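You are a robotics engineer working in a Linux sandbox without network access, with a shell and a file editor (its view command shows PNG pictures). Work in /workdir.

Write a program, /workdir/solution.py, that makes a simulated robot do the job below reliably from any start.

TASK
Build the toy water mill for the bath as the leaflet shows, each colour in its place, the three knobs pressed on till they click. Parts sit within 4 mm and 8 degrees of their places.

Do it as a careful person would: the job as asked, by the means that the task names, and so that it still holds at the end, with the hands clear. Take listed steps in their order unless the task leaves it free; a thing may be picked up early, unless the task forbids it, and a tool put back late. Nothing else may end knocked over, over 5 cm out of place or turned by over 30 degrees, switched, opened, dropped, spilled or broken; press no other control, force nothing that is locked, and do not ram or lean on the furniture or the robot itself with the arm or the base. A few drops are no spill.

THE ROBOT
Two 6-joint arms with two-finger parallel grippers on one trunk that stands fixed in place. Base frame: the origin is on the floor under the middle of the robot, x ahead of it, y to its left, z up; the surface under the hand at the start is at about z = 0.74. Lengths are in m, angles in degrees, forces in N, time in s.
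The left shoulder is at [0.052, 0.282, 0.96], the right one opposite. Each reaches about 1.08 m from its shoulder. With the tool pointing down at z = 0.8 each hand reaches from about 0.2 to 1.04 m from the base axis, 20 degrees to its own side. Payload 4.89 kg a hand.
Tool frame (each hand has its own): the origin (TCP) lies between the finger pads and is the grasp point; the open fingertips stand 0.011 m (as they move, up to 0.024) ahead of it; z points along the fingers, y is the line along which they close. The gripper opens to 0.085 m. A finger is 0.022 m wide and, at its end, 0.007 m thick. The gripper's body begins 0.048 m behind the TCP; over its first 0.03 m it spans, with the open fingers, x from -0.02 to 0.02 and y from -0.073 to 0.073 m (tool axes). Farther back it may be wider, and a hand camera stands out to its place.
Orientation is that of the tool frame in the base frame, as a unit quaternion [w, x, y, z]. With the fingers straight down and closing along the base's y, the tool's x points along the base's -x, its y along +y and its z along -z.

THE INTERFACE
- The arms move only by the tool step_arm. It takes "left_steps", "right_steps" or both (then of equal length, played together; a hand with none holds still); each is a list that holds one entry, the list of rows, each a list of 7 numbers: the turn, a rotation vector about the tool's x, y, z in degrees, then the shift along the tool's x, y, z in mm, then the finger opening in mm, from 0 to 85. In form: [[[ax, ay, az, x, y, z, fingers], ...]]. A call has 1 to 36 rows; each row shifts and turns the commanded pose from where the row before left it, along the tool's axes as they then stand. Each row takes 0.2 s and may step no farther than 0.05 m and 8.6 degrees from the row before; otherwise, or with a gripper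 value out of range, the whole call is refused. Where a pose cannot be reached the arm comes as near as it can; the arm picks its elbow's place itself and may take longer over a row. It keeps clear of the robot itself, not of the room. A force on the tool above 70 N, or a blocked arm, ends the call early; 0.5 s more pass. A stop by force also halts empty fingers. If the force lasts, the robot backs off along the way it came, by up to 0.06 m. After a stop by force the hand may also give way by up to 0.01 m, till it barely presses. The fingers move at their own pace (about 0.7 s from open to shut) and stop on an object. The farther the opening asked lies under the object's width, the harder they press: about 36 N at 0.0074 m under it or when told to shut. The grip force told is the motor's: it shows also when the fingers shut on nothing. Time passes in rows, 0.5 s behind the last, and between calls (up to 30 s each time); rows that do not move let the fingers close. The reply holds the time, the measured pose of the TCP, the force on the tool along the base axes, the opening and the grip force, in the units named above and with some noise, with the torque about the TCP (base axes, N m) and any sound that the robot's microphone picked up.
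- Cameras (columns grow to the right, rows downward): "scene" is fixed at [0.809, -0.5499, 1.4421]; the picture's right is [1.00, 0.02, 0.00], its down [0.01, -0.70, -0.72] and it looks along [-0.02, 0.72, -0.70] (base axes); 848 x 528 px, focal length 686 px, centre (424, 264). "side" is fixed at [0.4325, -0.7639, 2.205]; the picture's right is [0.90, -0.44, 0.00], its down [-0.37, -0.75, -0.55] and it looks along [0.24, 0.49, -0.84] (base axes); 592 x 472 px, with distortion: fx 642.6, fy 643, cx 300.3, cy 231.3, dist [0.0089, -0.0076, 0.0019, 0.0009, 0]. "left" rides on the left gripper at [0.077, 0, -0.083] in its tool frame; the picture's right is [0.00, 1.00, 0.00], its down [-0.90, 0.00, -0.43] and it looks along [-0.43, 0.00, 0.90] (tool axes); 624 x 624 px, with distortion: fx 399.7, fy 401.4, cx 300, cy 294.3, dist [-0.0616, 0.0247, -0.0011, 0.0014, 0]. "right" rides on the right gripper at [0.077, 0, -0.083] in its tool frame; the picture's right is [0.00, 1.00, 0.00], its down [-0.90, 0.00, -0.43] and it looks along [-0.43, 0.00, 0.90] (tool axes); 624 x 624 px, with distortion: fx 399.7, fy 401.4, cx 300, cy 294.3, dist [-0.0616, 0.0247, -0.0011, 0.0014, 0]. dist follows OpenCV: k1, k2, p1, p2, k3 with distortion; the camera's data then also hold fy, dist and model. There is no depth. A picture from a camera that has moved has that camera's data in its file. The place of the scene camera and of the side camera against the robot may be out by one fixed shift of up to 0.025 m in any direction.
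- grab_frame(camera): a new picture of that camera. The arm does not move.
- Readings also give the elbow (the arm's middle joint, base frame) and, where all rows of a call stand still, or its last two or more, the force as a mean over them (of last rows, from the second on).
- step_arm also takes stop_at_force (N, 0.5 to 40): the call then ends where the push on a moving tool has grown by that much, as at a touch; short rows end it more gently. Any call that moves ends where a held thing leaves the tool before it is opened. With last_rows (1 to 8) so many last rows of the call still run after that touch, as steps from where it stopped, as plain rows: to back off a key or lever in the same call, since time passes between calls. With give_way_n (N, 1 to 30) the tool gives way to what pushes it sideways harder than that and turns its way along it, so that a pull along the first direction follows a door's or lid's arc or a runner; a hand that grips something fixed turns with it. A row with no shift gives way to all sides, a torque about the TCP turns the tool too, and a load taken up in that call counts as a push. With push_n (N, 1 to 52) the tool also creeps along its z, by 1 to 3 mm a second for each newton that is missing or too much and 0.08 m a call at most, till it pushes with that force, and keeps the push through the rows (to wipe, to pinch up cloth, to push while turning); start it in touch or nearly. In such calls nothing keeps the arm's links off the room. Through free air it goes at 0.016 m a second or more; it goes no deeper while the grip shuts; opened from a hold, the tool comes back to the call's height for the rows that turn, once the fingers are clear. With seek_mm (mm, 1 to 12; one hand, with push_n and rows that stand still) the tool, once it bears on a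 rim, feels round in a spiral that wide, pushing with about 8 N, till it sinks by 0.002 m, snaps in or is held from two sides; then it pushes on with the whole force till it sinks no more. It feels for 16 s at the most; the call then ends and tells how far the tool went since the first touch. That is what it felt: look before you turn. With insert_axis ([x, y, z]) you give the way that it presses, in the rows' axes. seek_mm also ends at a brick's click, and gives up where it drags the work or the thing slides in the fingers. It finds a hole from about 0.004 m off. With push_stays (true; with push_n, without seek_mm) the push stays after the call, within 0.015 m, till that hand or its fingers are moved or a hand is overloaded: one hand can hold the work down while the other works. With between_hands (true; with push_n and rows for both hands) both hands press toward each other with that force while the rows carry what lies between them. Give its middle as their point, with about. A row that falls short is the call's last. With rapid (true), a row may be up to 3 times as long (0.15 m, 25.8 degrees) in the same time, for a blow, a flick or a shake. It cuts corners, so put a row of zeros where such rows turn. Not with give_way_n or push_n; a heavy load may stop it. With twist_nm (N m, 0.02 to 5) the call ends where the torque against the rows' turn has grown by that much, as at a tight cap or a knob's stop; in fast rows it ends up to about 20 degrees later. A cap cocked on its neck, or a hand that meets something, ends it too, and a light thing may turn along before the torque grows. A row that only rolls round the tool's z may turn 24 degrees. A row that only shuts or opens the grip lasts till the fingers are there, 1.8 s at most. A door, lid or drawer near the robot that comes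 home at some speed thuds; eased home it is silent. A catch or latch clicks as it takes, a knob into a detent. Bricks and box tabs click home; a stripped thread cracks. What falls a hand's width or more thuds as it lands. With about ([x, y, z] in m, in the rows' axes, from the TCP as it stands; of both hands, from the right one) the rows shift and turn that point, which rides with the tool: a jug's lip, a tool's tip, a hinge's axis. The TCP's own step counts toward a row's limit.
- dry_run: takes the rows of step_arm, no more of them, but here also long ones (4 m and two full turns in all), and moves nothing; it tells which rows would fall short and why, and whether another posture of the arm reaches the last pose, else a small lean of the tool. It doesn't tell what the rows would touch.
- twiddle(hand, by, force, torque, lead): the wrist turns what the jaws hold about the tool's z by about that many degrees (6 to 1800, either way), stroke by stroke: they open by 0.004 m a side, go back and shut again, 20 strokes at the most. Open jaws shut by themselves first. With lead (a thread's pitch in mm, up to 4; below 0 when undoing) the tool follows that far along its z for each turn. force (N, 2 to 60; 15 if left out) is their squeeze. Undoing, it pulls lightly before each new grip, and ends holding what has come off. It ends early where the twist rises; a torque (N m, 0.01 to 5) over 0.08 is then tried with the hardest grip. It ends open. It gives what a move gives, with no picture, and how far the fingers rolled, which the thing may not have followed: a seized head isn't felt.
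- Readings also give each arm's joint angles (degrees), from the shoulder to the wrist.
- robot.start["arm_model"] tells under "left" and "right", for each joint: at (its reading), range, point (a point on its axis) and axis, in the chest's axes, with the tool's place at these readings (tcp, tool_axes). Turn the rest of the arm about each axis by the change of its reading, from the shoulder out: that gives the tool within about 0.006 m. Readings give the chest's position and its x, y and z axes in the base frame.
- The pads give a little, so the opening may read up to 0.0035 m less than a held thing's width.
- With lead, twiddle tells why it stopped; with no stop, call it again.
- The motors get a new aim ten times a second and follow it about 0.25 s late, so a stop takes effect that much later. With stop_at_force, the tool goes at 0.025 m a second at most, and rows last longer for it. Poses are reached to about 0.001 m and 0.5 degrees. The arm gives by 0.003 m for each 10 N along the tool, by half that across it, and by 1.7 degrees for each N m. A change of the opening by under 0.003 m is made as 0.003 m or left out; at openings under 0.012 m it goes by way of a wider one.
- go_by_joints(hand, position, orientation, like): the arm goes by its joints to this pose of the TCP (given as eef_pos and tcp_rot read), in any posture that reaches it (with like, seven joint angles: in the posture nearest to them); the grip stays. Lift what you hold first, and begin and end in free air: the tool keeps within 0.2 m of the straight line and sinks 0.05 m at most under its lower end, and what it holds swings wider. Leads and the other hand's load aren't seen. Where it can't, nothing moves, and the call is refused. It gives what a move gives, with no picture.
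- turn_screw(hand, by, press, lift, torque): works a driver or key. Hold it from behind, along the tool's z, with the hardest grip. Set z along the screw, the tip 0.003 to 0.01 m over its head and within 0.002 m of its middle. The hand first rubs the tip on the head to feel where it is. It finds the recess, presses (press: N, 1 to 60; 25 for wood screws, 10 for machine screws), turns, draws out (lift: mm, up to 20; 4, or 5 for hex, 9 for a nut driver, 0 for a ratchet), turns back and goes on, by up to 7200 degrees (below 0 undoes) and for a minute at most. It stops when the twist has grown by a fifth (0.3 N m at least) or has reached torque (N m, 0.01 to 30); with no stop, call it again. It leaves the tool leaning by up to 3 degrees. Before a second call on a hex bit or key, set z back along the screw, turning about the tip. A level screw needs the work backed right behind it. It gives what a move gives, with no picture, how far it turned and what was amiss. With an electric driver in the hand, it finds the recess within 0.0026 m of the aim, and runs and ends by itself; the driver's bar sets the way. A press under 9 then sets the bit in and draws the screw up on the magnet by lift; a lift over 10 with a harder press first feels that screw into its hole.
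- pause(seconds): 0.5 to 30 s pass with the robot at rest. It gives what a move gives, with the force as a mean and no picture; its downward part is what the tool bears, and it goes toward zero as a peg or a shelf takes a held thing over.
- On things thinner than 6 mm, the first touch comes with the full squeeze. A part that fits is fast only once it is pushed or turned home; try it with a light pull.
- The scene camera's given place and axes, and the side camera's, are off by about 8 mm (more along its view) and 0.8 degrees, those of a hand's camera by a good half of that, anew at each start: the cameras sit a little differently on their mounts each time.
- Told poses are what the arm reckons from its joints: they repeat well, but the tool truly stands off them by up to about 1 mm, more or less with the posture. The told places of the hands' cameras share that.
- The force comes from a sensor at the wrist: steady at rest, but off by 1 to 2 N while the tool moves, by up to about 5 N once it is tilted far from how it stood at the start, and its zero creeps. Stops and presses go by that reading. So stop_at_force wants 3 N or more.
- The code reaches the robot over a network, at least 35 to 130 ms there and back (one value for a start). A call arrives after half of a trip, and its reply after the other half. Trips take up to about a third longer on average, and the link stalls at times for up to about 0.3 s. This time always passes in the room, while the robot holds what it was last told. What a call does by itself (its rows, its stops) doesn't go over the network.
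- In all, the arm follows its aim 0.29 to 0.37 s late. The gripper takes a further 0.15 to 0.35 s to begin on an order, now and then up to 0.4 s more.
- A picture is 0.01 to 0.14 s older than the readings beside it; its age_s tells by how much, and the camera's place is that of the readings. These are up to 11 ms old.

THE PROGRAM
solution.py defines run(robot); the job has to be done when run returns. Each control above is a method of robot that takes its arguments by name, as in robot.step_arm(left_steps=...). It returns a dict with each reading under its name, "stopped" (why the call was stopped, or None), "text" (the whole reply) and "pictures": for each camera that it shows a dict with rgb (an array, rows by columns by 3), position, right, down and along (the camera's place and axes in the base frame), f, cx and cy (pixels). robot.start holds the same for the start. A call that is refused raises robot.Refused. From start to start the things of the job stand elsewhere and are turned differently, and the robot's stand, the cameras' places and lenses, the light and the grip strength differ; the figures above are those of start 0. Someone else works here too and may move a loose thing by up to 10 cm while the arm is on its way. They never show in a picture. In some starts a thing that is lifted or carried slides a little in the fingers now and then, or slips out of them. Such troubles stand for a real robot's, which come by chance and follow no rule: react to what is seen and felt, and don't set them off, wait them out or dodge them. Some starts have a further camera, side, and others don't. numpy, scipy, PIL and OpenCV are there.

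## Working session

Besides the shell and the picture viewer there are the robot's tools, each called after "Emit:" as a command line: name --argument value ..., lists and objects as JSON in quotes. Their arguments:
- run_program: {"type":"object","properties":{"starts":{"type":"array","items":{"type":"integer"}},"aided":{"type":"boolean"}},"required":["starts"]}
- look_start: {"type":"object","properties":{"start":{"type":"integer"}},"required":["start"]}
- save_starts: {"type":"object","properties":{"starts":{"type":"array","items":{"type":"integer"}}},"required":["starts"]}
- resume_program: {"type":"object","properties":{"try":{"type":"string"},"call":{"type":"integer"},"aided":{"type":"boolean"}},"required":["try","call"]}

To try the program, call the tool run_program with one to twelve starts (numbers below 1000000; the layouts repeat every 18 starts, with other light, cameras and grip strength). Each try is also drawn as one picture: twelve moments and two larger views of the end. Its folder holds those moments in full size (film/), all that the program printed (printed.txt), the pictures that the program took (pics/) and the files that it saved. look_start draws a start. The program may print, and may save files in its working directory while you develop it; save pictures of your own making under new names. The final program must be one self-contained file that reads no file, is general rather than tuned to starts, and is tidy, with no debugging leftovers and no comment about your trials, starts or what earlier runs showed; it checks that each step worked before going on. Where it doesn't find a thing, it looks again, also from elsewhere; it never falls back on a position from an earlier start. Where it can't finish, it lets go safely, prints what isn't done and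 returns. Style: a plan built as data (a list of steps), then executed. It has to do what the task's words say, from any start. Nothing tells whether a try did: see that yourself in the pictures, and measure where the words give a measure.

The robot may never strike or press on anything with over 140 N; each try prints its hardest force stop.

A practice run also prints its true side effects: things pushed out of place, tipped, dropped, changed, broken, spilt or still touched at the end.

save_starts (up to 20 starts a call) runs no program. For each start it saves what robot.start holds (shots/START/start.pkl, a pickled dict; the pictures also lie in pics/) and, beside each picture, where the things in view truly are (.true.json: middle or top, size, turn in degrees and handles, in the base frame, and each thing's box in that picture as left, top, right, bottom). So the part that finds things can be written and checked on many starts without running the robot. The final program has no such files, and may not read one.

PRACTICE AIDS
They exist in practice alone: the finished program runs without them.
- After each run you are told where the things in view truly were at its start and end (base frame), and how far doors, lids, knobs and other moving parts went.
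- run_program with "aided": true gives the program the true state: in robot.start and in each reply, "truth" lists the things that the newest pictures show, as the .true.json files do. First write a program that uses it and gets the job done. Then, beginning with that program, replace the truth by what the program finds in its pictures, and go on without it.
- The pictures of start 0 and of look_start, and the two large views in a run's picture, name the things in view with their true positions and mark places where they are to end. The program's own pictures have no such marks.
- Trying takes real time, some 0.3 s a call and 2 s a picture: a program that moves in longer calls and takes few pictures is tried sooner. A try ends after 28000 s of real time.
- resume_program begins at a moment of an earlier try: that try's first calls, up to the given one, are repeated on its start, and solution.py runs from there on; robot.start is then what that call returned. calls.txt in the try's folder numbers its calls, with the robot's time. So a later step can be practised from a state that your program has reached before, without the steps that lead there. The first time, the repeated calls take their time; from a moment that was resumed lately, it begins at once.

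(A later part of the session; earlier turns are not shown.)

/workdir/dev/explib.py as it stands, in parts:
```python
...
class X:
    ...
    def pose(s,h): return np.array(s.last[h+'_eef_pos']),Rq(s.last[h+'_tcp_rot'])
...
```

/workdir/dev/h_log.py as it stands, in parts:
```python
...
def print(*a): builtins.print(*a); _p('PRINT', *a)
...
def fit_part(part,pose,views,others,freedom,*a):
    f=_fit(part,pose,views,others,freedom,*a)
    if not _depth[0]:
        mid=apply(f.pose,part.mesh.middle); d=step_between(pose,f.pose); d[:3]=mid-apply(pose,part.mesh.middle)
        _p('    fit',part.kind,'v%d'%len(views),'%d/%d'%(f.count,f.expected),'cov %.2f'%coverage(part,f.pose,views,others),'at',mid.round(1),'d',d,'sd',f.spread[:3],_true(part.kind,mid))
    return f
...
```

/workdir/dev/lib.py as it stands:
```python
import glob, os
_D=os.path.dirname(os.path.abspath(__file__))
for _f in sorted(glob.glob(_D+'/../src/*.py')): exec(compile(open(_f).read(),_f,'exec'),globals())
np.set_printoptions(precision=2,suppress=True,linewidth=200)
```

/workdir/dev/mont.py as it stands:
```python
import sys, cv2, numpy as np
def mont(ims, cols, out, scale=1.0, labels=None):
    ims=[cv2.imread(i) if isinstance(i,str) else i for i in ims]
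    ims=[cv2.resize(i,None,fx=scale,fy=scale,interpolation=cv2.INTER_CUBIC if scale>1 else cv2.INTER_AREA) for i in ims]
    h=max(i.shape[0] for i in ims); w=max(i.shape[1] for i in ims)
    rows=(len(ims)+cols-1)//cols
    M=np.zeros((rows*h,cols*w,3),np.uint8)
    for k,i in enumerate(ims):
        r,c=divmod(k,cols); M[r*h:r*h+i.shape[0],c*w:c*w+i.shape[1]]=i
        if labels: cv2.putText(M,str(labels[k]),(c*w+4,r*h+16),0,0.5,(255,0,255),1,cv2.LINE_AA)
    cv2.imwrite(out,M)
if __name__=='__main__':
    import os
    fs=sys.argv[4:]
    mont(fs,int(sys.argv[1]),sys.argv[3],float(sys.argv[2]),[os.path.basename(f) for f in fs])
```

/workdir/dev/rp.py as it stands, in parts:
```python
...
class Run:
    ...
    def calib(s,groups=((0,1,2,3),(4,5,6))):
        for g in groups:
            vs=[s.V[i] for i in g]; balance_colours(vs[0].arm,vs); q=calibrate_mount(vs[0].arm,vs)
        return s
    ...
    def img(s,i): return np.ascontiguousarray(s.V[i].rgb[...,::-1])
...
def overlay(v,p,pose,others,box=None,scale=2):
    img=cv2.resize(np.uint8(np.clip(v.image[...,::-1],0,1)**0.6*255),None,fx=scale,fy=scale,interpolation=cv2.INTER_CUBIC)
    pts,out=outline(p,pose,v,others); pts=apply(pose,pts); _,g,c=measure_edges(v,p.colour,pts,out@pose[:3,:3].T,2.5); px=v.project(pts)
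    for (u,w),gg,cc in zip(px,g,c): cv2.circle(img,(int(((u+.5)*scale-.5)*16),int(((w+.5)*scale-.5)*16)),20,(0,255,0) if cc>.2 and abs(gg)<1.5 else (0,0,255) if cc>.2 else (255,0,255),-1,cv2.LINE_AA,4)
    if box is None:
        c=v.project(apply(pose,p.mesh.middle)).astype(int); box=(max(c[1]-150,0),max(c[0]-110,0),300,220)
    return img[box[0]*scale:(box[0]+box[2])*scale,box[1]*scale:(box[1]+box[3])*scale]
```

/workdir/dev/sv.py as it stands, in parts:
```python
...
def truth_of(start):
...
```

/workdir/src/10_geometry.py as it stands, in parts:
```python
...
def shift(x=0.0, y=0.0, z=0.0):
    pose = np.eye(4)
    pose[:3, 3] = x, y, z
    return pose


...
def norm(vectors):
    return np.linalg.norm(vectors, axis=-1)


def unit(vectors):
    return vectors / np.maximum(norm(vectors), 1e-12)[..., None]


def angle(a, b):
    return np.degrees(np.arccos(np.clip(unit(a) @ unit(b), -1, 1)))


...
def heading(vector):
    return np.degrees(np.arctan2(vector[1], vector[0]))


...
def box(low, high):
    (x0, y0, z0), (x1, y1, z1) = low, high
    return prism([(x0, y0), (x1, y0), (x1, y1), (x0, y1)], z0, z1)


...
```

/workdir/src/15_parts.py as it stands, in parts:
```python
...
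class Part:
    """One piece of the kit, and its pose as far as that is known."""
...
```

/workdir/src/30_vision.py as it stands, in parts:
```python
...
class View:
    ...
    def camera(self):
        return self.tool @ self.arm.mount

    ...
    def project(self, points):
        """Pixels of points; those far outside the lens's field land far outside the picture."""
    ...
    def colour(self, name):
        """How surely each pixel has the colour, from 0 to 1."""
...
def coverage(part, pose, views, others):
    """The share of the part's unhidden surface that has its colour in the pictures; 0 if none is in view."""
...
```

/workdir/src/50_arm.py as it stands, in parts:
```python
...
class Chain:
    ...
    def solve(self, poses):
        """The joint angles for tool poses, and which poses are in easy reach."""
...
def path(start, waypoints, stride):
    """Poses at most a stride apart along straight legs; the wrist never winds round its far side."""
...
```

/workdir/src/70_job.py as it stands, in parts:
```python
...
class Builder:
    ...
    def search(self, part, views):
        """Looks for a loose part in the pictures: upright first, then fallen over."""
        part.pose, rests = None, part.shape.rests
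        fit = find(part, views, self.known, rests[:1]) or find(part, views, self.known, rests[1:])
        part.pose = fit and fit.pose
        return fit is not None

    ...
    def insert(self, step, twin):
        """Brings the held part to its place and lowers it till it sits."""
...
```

View /workdir/view/a.png

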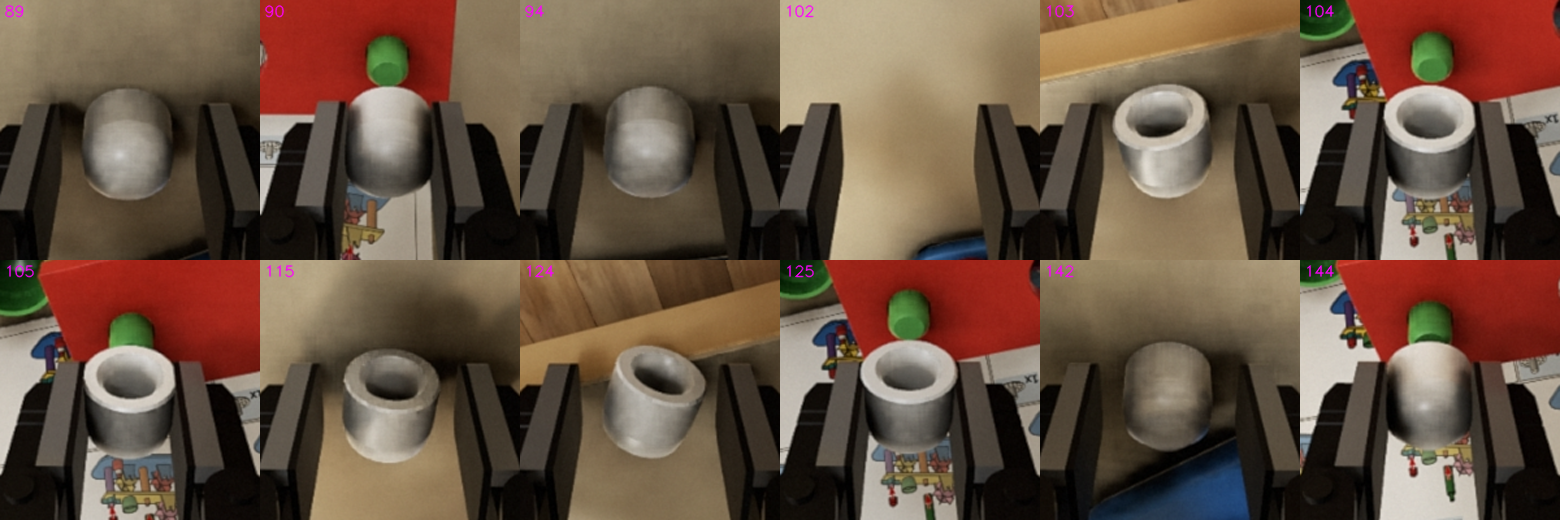

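```bash
cd /workdir; grep "held " runs/008_start1/out.txt | grep -v stopped | python3 -c "
import sys,re
for l in sys.stdin:
    d=[float(x) for x in re.search(r'd \[(.*?)\]',l).group(1).split()]
    if max(map(abs,d))>1.2: print(l.strip()[:170])
"; sed -n '146,179p' runs/008_start1/out.txt | grep -v "fit base\|LOOK"| cut -c1-170 | tail -16; sed -n '318,375p' runs/008_start1/out.txt | grep -v "fit base\|LOOK"| cut -c1-170 | grep -v "^  #.* n1[0-9]  "
```

```text
held pink wheel 94/94 d [ 0.03 -0.57 -6.24  0.27  0.11 -0.  ] true-est [ 0.19 -0.52  0.29] tilt 0 yaw -89.0
held green pillar 74/76 d [-0.51  1.16 -4.08 -1.38 -0.48  0.04] true-est [ 0.4  -1.27 -1.55] tilt 0 yaw -151.0
held green pillar 78/81 d [-0.23  0.55 -2.09 -0.5  -0.02 -0.01] true-est [ 0.05 -0.71 -0.71] tilt 0 yaw -176.0
  #83 t200 l n10  [871.3 326.7 931. ] F [-0.21, 0.55, -0.09] w 21.6  g-p [-0.3 -0.1 -0.2]
  #84 t204 l n17  [882.8 162.6 931.3] F [-0.06, 0.41, -0.46] w 21.6  g-p [-0.1 -0.  -0.5]
    held orange pillar 88/99 d [-0.05 -0.09  0.22  0.07  0.19  0.  ] true-est [ 0.12 -0.    0.29] tilt 0 yaw -165.0
  #86 t209 l n6 6 [883.1 162.8 852.6] F [-0.46, 0.56, -0.55] w 21.6  g-p [0.2 0.1 0. ]
    held orange pillar 59/98 d [ 0.02  0.33  0.18  0.12 -0.06 -0.  ] true-est [-0.19 -0.55 -0.19] tilt 0 yaw -165.0
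  #88 t210 l n4  [883.6 163.8 846.4] F [-0.4, 0.69, -0.72] w 21.6  g-p [-0.4  0.  -0.3]
  #89 t213 l n17 5 [883.2 163.8 839.1] F [-0.2, 0.7, -0.2] w 21.6 stopped in row 8 (left hand): TOUCH g-p [  0.    0.  -14.5]
  #90 t214 l n4  [883.1 163.4 849.4] F [-0.84, 0.45, -0.31] w 21.6  g-p [ 0.1  0.4 -0.2]
  #91 t216 l n4 6 [883.3 163.4 852.3] F [-0.71, 0.69, -0.35] w 21.6  g-p [-0.1  0.4 -0.2]
    held orange pillar 47/99 d [ 0.21  0.11 -0.25 -0.39 -0.25  0.03] true-est [-0.54 -0.1   0.36] tilt 2 yaw -166.0
  #93 t218 l n4  [883.1 163.6 846.4] F [-0.44, 0.56, -0.14] w 21.6  g-p [ 0.2  0.1 -0. ]
  #94 t222 l n17 5 [883.1 163.6 826.9] F [-0.35, -0.18, 2.23] w 21.6  g-p [ 0.2  0.1 -2. ]
RELEASE  real 162
  #95 t223 l n1  [883.2 164.  825.2] F [0.05, -0.12, 0.87] w 29.7 
  #96 t226 l n10  [883.4 163.8 897.4] F [-0.52, 0.62, -0.4] w 29.7  g-p [-0.1 -0.1 -0.2]
    fit orange pillar v1 29/78 cov 0.34 at [883.2 161.8 803.4] d [-0.03 -0.17  0.32  0.33 -0.4  -0.05] sd [0.29 0.63 0.83] true-est [-0.21 -0.8  -0.42] tilt 0 yaw -165.0
PERFORM spinner call 171 real 296
TAKE spinner left cost 1.6 bite 2 real 296
    fit spinner v1 105/117 cov 0.71 at [767.2 -29.6 746.9] d [ 0.42  0.11 -0.06  0.01  0.    0.27] sd [0.19 0.08 0.39] true-est [-0.23 -0.39  0.06] tilt 0 yaw -91.0
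  #174 t423 l n7 6 [764.2 -29.6 765.5] F [-0.23, 0.52, 0.07] w 62.7  g-p [0.6 0.  0.2]
    fit spinner v1 92/110 cov 0.68 at [767.5 -29.8 746.9] d [ 0.25 -0.22 -0.02  0.01  0.   -0.02] sd [0.26 0.05 0.26] true-est [-0.48 -0.18  0.08] tilt 0 yaw -91.0
  #176 t425 l n1  [764.2 -29.6 765.7] F [-0.15, 0.65, 0.26] w 52.1 
INSERT  real 302
    held spinner 90/96 d [ 0.14  0.   -0.32  0.19  0.02  0.12] true-est [-0.84 -0.04 -0.31] tilt 0 yaw -89.0
    fit purple pillar v1 33/40 cov 0.55 at [883.4  62.  808. ] d [-0.17 -0.58  0.   -0.29  0.02  0.  ] sd [0.35 0.1  0.2 ] true-est [ 0.61  0.04 -0.02] tilt 0 yaw -127.0
  #180 t432 l n4 6 [880.4  61.7 896.7] F [0.33, 0.62, 0.07] w 52.1  g-p [-0.1  0.1  0.2]
    held spinner 92/97 d [ 0.21  0.   -0.12  0.28  0.1   0.07] true-est [-1.04  0.25  0.32] tilt 0 yaw -89.0
    fit purple pillar v2 57/73 cov 0.57 at [883.4  61.8 808.1] d [-0.18 -0.32 -0.   -0.13 -0.02  0.  ] sd [0.35 0.08 0.2 ] true-est [ 0.63  0.23 -0.12] tilt 0 yaw -127.0
  #182 t434 l n4  [880.3  61.6 890.7] F [-0.09, 0.75, 0.07] w 52.1  g-p [-0.2  0.3  0.5]
  #183 t440 l n23 5 [880.1  61.7 861.8] F [0.26, 0.49, 1.18] w 52.1  g-p [-0.   0.2 -1.2]
RELEASE  real 320
  #184 t441 l n1  [879.9  61.7 861.3] F [0.29, 0.54, 0.26] w 59.9 
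    fit spinner v1 65/73 cov 0.54 at [883.8  61.2 843.1] d [ 0.2  -0.11  0.13  0.39 -0.01  0.16] sd [0.34 0.06 0.46] true-est [ 0.19 -0.19 -0.15] tilt 0 yaw -89.0
PERFORM small funnel call 186 real 324
TAKE small funnel left cost 1.6 bite 8 real 325
    fit small funnel v1 62/72 cov 0.85 at [ 823.4 -150.2  758.1] d [ 0.14 -0.06  0.05  0.01  0.   -0.48] sd [0.21 0.15 0.39] true-est [ 0.6   0.24 -0.05] tilt 0 yaw -73.0
  #189 t454 l n6 6 [ 819.9 -147.9  785. ] F [-0.32, 0.34, 0.52] w 52.1  g-p [ 0.3 -0.3 -0.3]
    fit small funnel v1 75/97 cov 0.85 at [ 823.9 -150.4  758.2] d [ 0.54 -0.12  0.1   0.01 -0.    0.01] sd [0.35 0.22 0.32] true-est [ 0.06  0.36 -0.15] tilt 0 yaw -73.0
  #191 t456 l n1  [ 819.9 -147.9  785.1] F [-0.36, 0.29, 0.71] w 40.0 
INSERT  real 331
    held small funnel 64/75 d [-0.01  0.17 -0.08 -0.14 -0.33 -0.01] true-est [ 0.05  0.1  -0.08] tilt 0 yaw -100.0
    fit long bridge v1 122/131 cov 0.81 at [883.  161.2 853.1] d [-0.53 -0.53  0.06  0.01 -0.09 -0.06] sd [0.13 0.3  0.18] true-est [-0.01 -0.2  -0.11] tilt 0 yaw -89.0
  #195 t465 l n4 6 [881.5 114.8 889.9] F [-0.84, 0.61, 0.19] w 40.0  g-p [0.1 0.3 0.1]
    held small funnel 68/73 d [-0.19  0.02  0.15  0.07  0.07 -0.  ] true-est [ 0.54 -0.05 -0.09] tilt 1 yaw -100.0
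    fit long bridge v2 223/240 cov 0.83 at [883.  161.2 853.1] d [-0.02  0.1   0.02  0.   -0.05  0.  ] sd [0.13 0.29 0.18] true-est [ 0.04 -0.24 -0.15] tilt 0 yaw -89.0
  #197 t467 l n4  [881.6 114.9 883.9] F [-0.6, 0.61, 0.66] w 40.0  g-p [ 0.1  0.2 -0. ]
  #198 t470 l n11 5 [881.9 115.2 873. ] F [-1.04, 0.53, 3.52] w 40.0  g-p [-0.2 -0.1 -1.7]
RELEASE  real 346
  #199 t472 l n1  [881.7 115.4 871.1] F [-0.95, 0.58, 1.25] w 48.4 
    fit small funnel v1 45/59 cov 0.59 at [883.8 111.4 846.2] d [-0.14  0.31  0.21 -0.61  0.29  0.12] sd [0.3  0.48 0.61] true-est [ 0.16 -0.43 -0.2 ] tilt 0 yaw -100.0
```

```bash
cd /workdir/dev; python3 - <<'E'
from rp import *
R=Run('008').calib(); ims=[]
P={89:(765.9,131.2),94:(762.2,187.5),93:(762,187.6),142:(858.1,-3),141:(857.9,-3.2),69:(736.4,227.2)}
for i,xy in P.items():
    v=R.V[i]; p=Part('red knob' if i==69 else 'white knob',shift(*xy,740)); f=fit_part(p,p.pose,[v],[],(1,1,.3,.1,.1,.1),(5,2.5)); print(i,f.count,f.expected,f.pose[:3,3],coverage(p,f.pose,[v],[]))
    c=v.project(p.middle).astype(int); box=(c[1]-55,c[0]-50,110,100)
    ims.append(overlay(v,p,f.pose,[],box,3))
    m=v.colour(p.colour)[box[0]:box[0]+110,box[1]:box[1]+100]; ims.append(cv2.resize(np.uint8(np.dstack([m]*3)*255),None,fx=3,fy=3))
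mont(ims[::2]+ims[1::2],6,'../view/a.png',0.85)
for i in (94,142):
    v=R.V[i]; c=v.project(np.r_[P[i],750]).astype(int)
    print(np.array([[x[c[1]+k,c[0]] for k in range(-56,57,8)] for x in v.hsv]))
    print(np.array([[x[c[1],c[0]+k] for k in range(-42,43,6)] for x in v.hsv]))
E
```

```text
89 31 62 [766.14 130.75 739.95] 0.5888223
94 35 62 [762.16 187.5  739.9 ] 0.6239815
93 45 45 [761.98 187.74 740.  ] 0.9071216
142 14 61 [858.08  -3.04 739.91] 0.21707493
141 44 48 [857.89  -3.19 740.01] 0.86753047
69 45 62 [736.4  227.2  739.91] 0.7865498
[[ 38.71  39.94  34.28  36.5   34.06 225.82 223.52 221.21 217.95 323.91  37.45  35.35  35.42  37.46  35.97]
 [  0.23   0.23   0.04   0.05   0.05   0.03   0.04   0.06   0.05   0.01   0.05   0.06   0.21   0.3    0.3 ]
 [  0.44   0.36   0.62   0.64   0.64   0.78   0.8    0.85   0.79   0.61   0.52   0.49   0.42   0.39   0.39]]
[[ 34.74  34.89  53.51  75.24 247.   224.44 219.46 221.21 220.06 220.96  23.65  33.42  38.    32.7   33.16]
 [  0.53   0.52   0.02   0.01   0.01   0.05   0.06   0.06   0.05   0.03   0.     0.06   0.11   0.48   0.47]
 [  0.16   0.15   0.28   0.47   0.66   0.77   0.83   0.85   0.81   0.75   0.68   0.5    0.25   0.1    0.2 ]]
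[[37.68 36.33 36.44 40.04 36.86 35.89 37.92 28.15 35.58 37.64 36.56 33.43 29.46 62.24 28.64]
 [ 0.3   0.3   0.15  0.14  0.15  0.12  0.09  0.05  0.13  0.1   0.11  0.13  0.19  0.48  0.11]
 [ 0.41  0.34  0.52  0.61  0.61  0.69  0.7   0.71  0.6   0.5   0.46  0.41  0.15  0.01  0.05]]
[[35.96 37.46 34.26 36.81 34.43 36.52 32.17 28.15 41.23 37.49 36.48 36.46 35.15 31.75 38.38]
 [ 0.46  0.44  0.2   0.16  0.17  0.15  0.07  0.05  0.1   0.12  0.14  0.19  0.24  0.51  0.59]
 [ 0.2   0.2   0.23  0.36  0.5   0.58  0.7   0.71  0.68  0.65  0.6   0.42  0.24  0.11  0.12]]
```

View /workdir/view/a.png

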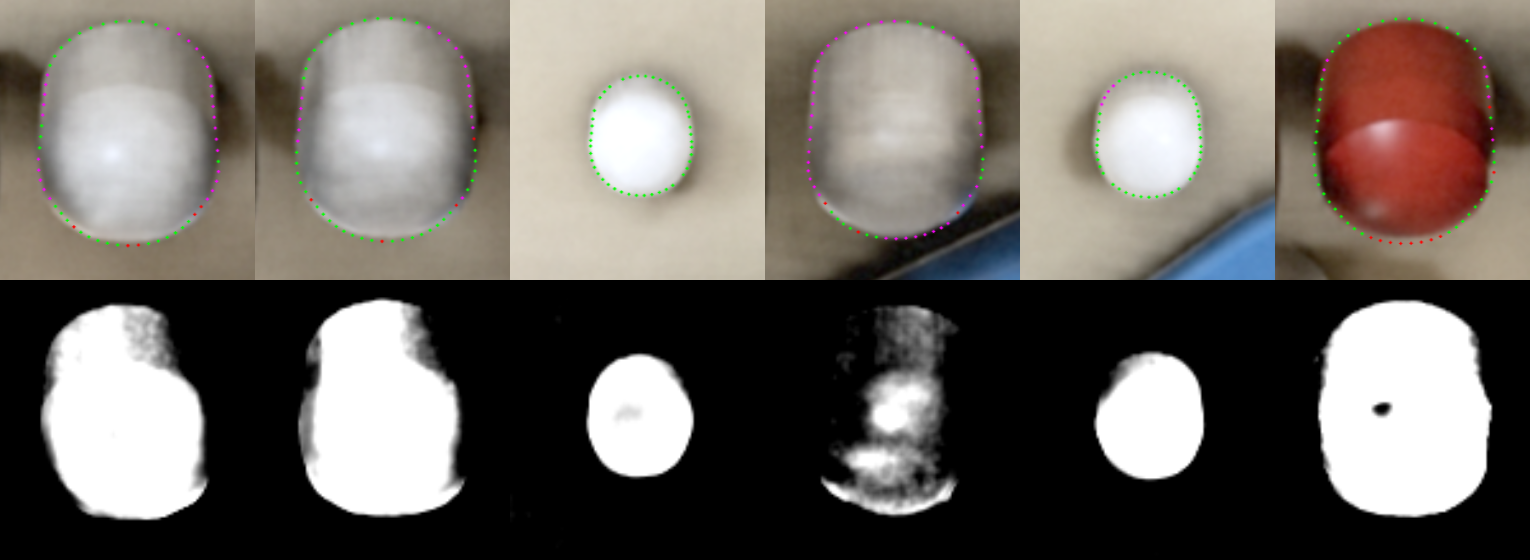

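```bash
cd /workdir/dev; python3 - <<'E'
from rp import *
R=Run('008').calib()
mont([R.img(i) for i in (1,2,6)]+[cv2.imread('../shots/1/pics/000_scene.png')[0:528,200:824]],2,'../view/a.png',1.0,[1,2,6,'scene'])
E
```

```text
(no output)
```

View /workdir/view/a.png

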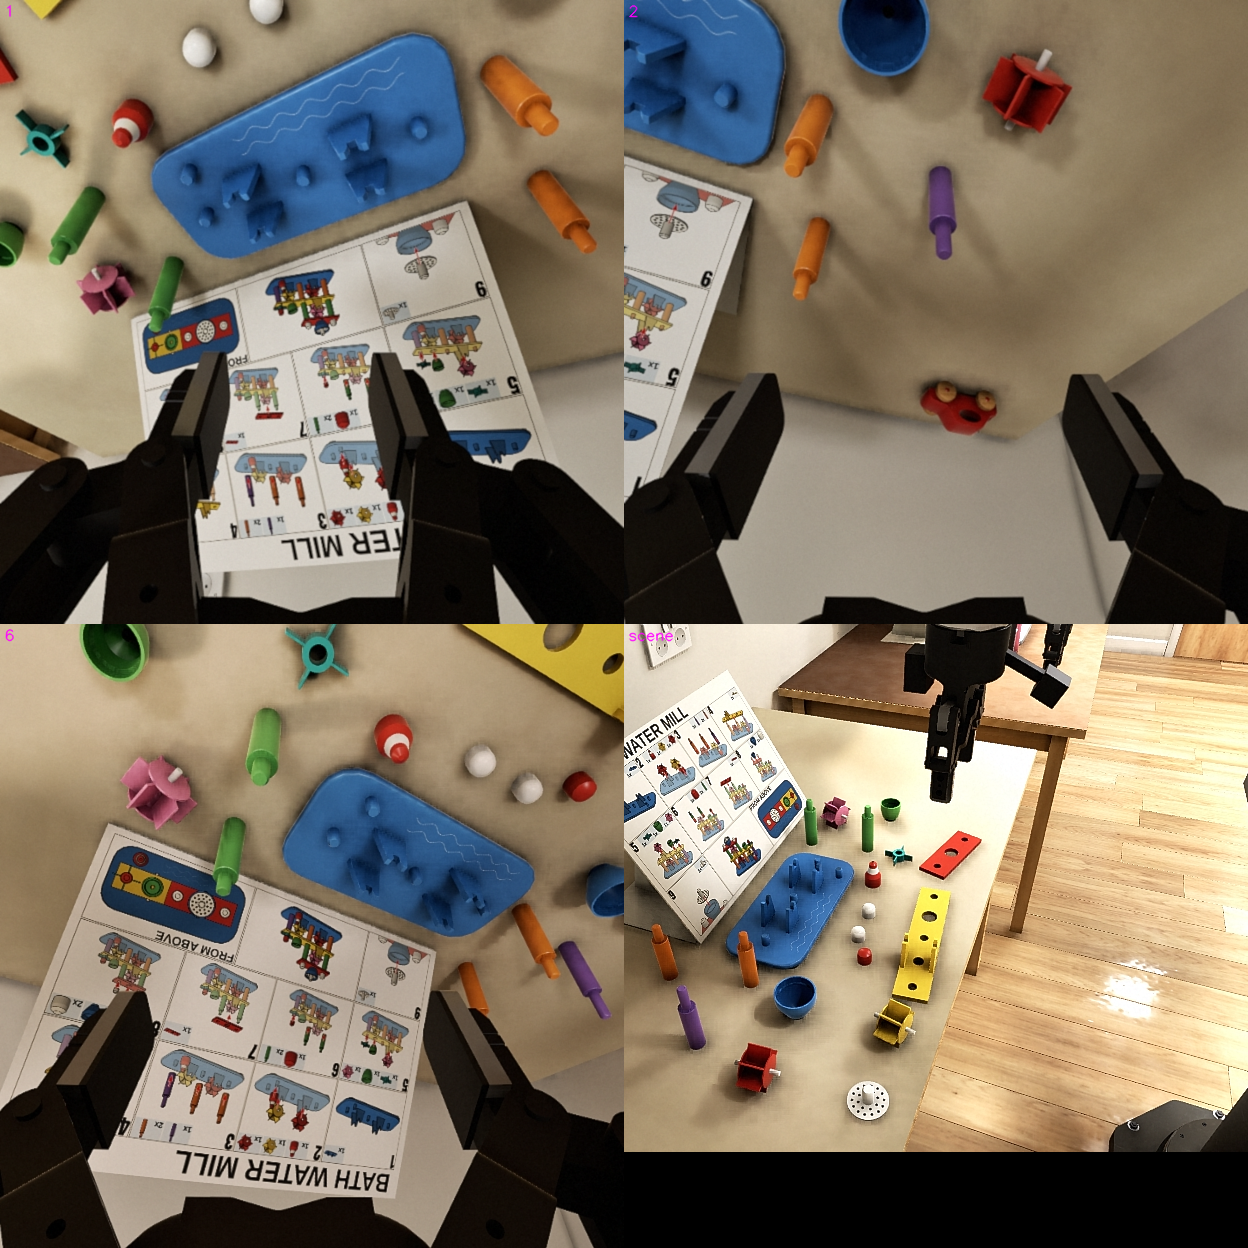

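```bash
cd /workdir/dev; python3 - <<'E'
from rp import *
R=Run('008').calib()
def ray(i,u,v):
    V=R.V[i]; f=cv2.undistortPoints(np.array([[[u,v]]],float),V.lens,V.distortion)[0,0]; return V.camera[:3,3],V.camera[:3,:3]@unit(np.r_[f,1])
def tri(*obs):
    A=0;b=0
    for o in obs: e,d=ray(*o); M=np.eye(3)-np.outer(d,d); A=A+M; b=b+M@e
    return np.linalg.solve(A,b)
bl=tri((1,469,201),(2,129,196),(6,437,325)); br=tri((1,131,318),(6,108,200)); print(bl,br,norm(bl-br),(bl+br)/2,heading(br-bl))
e,d=ray(6,395,573); u=unit(br-bl); t=((bl-e)@u)/(d@u); tl=e+t*d; print(tl,norm(tl-bl),angle(tl-bl,Z))
E
python3 - <<'E'
import sys; sys.path.insert(0,'/workdir/dev')
from sv import *
import os; os.chdir('/workdir/dev')
ims=[]
for n in range(18):
    T=truth_of(n); c,y=T['base'][0]; print(n,c,y,end=' | ')
    ims.append(cv2.imread('../shots/%d/pics/000_scene.png'%n))
mont(ims,4,'../view/a.png',0.46,list(range(18)))
E
```

```text
[980.48 290.15 743.06] [ 990.69 -131.77  741.75] 422.04472295766334 [985.58  79.19 742.41] -88.61369950340092
[1133.21  293.04 1003.  ] 301.5014456420157 30.44187321000299
0 [853. 146. 768.] -90.0 | 1 [884. 160. 768.] -89.0 | 2 [870. 150. 768.] -90.0 | 3 [894. 134. 768.] -91.0 | 4 [874. 141. 768.] -90.0 | 5 [908. 146. 768.] -81.0 | 6 [860. 144. 768.] -89.0 | 7 [919. 154. 768.] -87.0 | 8 [911. 152. 768.] -81.0 | 9 [896. 136. 768.] -90.0 | 10 [864. 155. 768.] -91.0 | 11 [887. 154. 768.] -96.0 | 12 [905. 145. 768.] -88.0 | 13 [895. 132. 768.] -92.0 | 14 [872. 157. 768.] -90.0 | 15 [870. 153. 768.] -97.0 | 16 [899. 157. 768.] -84.0 | 17 [860. 158. 768.] -91.0 | 
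```

View /workdir/view/a.png

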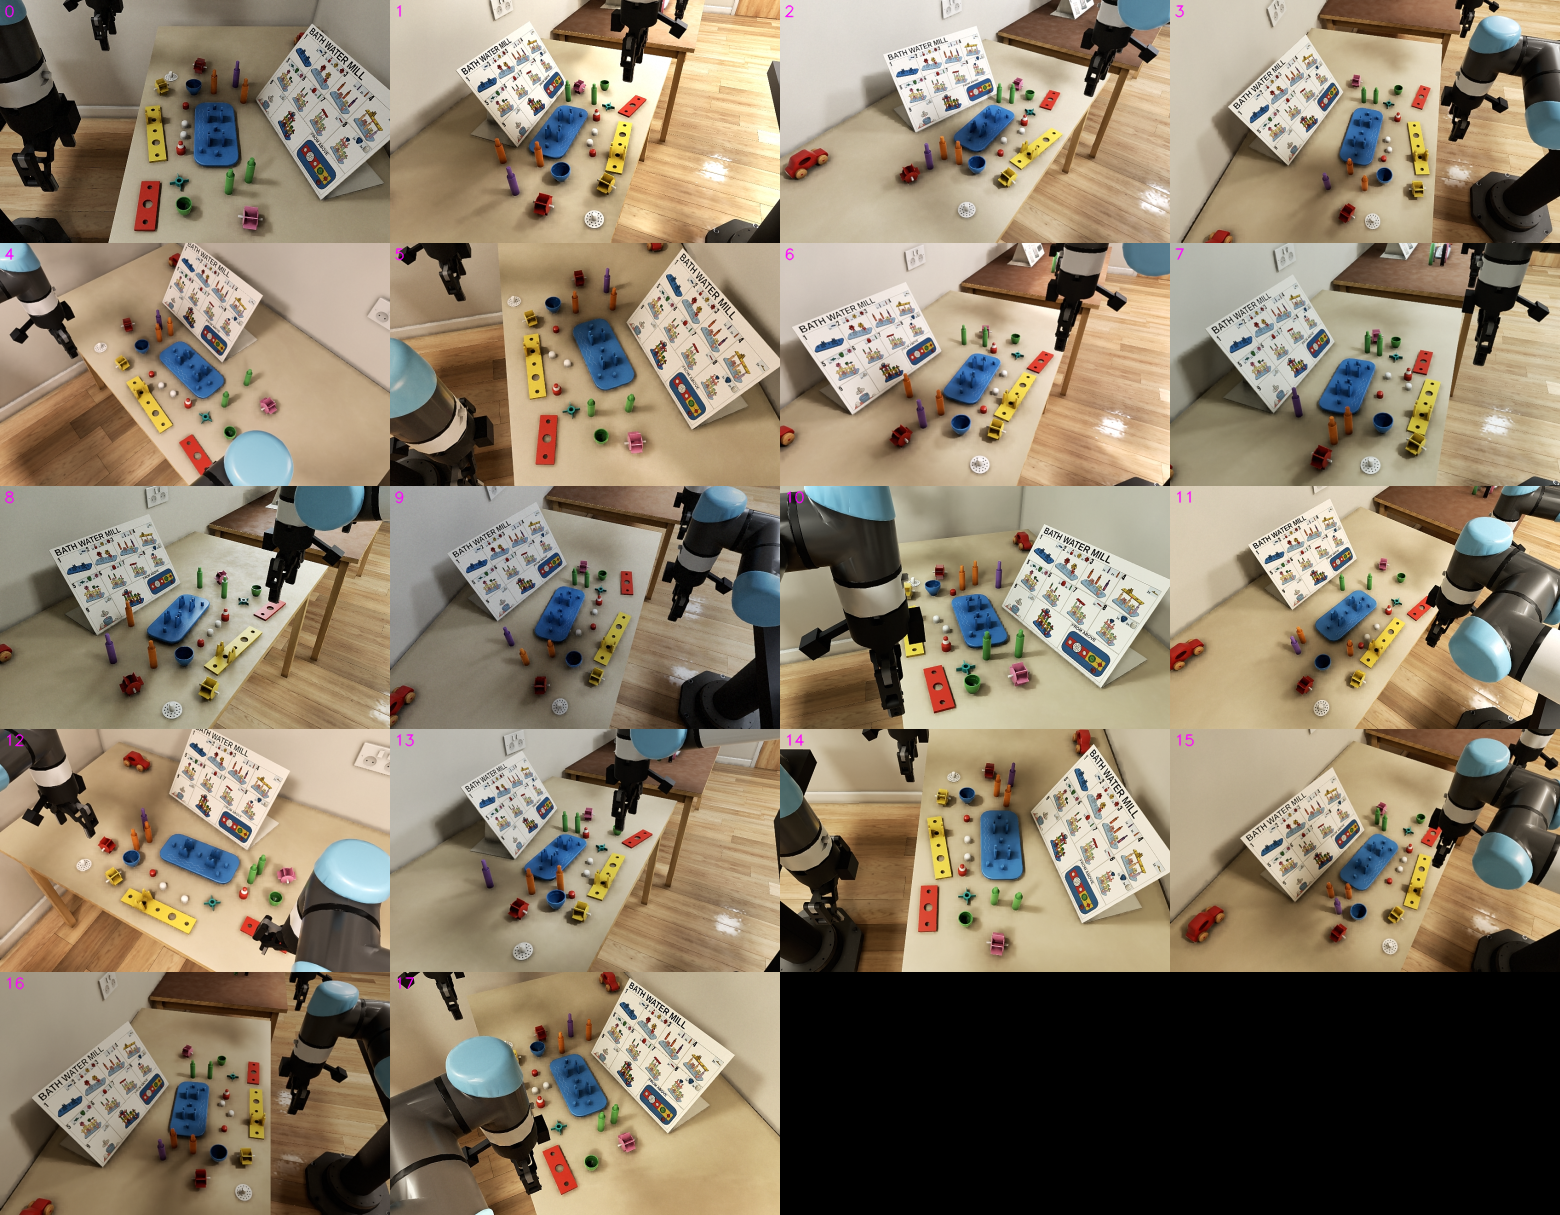

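```bash
cd /workdir; ls; ls src dev runs; wc -l src/*.py
```

```text
dev
pics
runs
shots
solution.py
src
start0
view
dev:
ba.py
build.py
c1.py
c2.py
col0.py
d1.py
d2.py
data0.py
dims.py
explib.py
fing0.py
h1.py
h_log.py
h_survey.py
kin.py
lib.py
mont.py
rp.py
sv.py
t1.py
t2.py
t3.py
t4.py

runs:
002_start0
003_start0
004_start0
005_start0
006_start1
006_start2
006_start3
006_start4
006_start5
006_start6
007_start1
008_start1

src:
10_geometry.py
15_parts.py
20_hand.py
30_vision.py
40_search.py
50_arm.py
60_planning.py
70_job.py
  186 src/10_geometry.py
  199 src/15_parts.py
   72 src/20_hand.py
  229 src/30_vision.py
  134 src/40_search.py
  134 src/50_arm.py
  180 src/60_planning.py
  366 src/70_job.py
 1500 total
```

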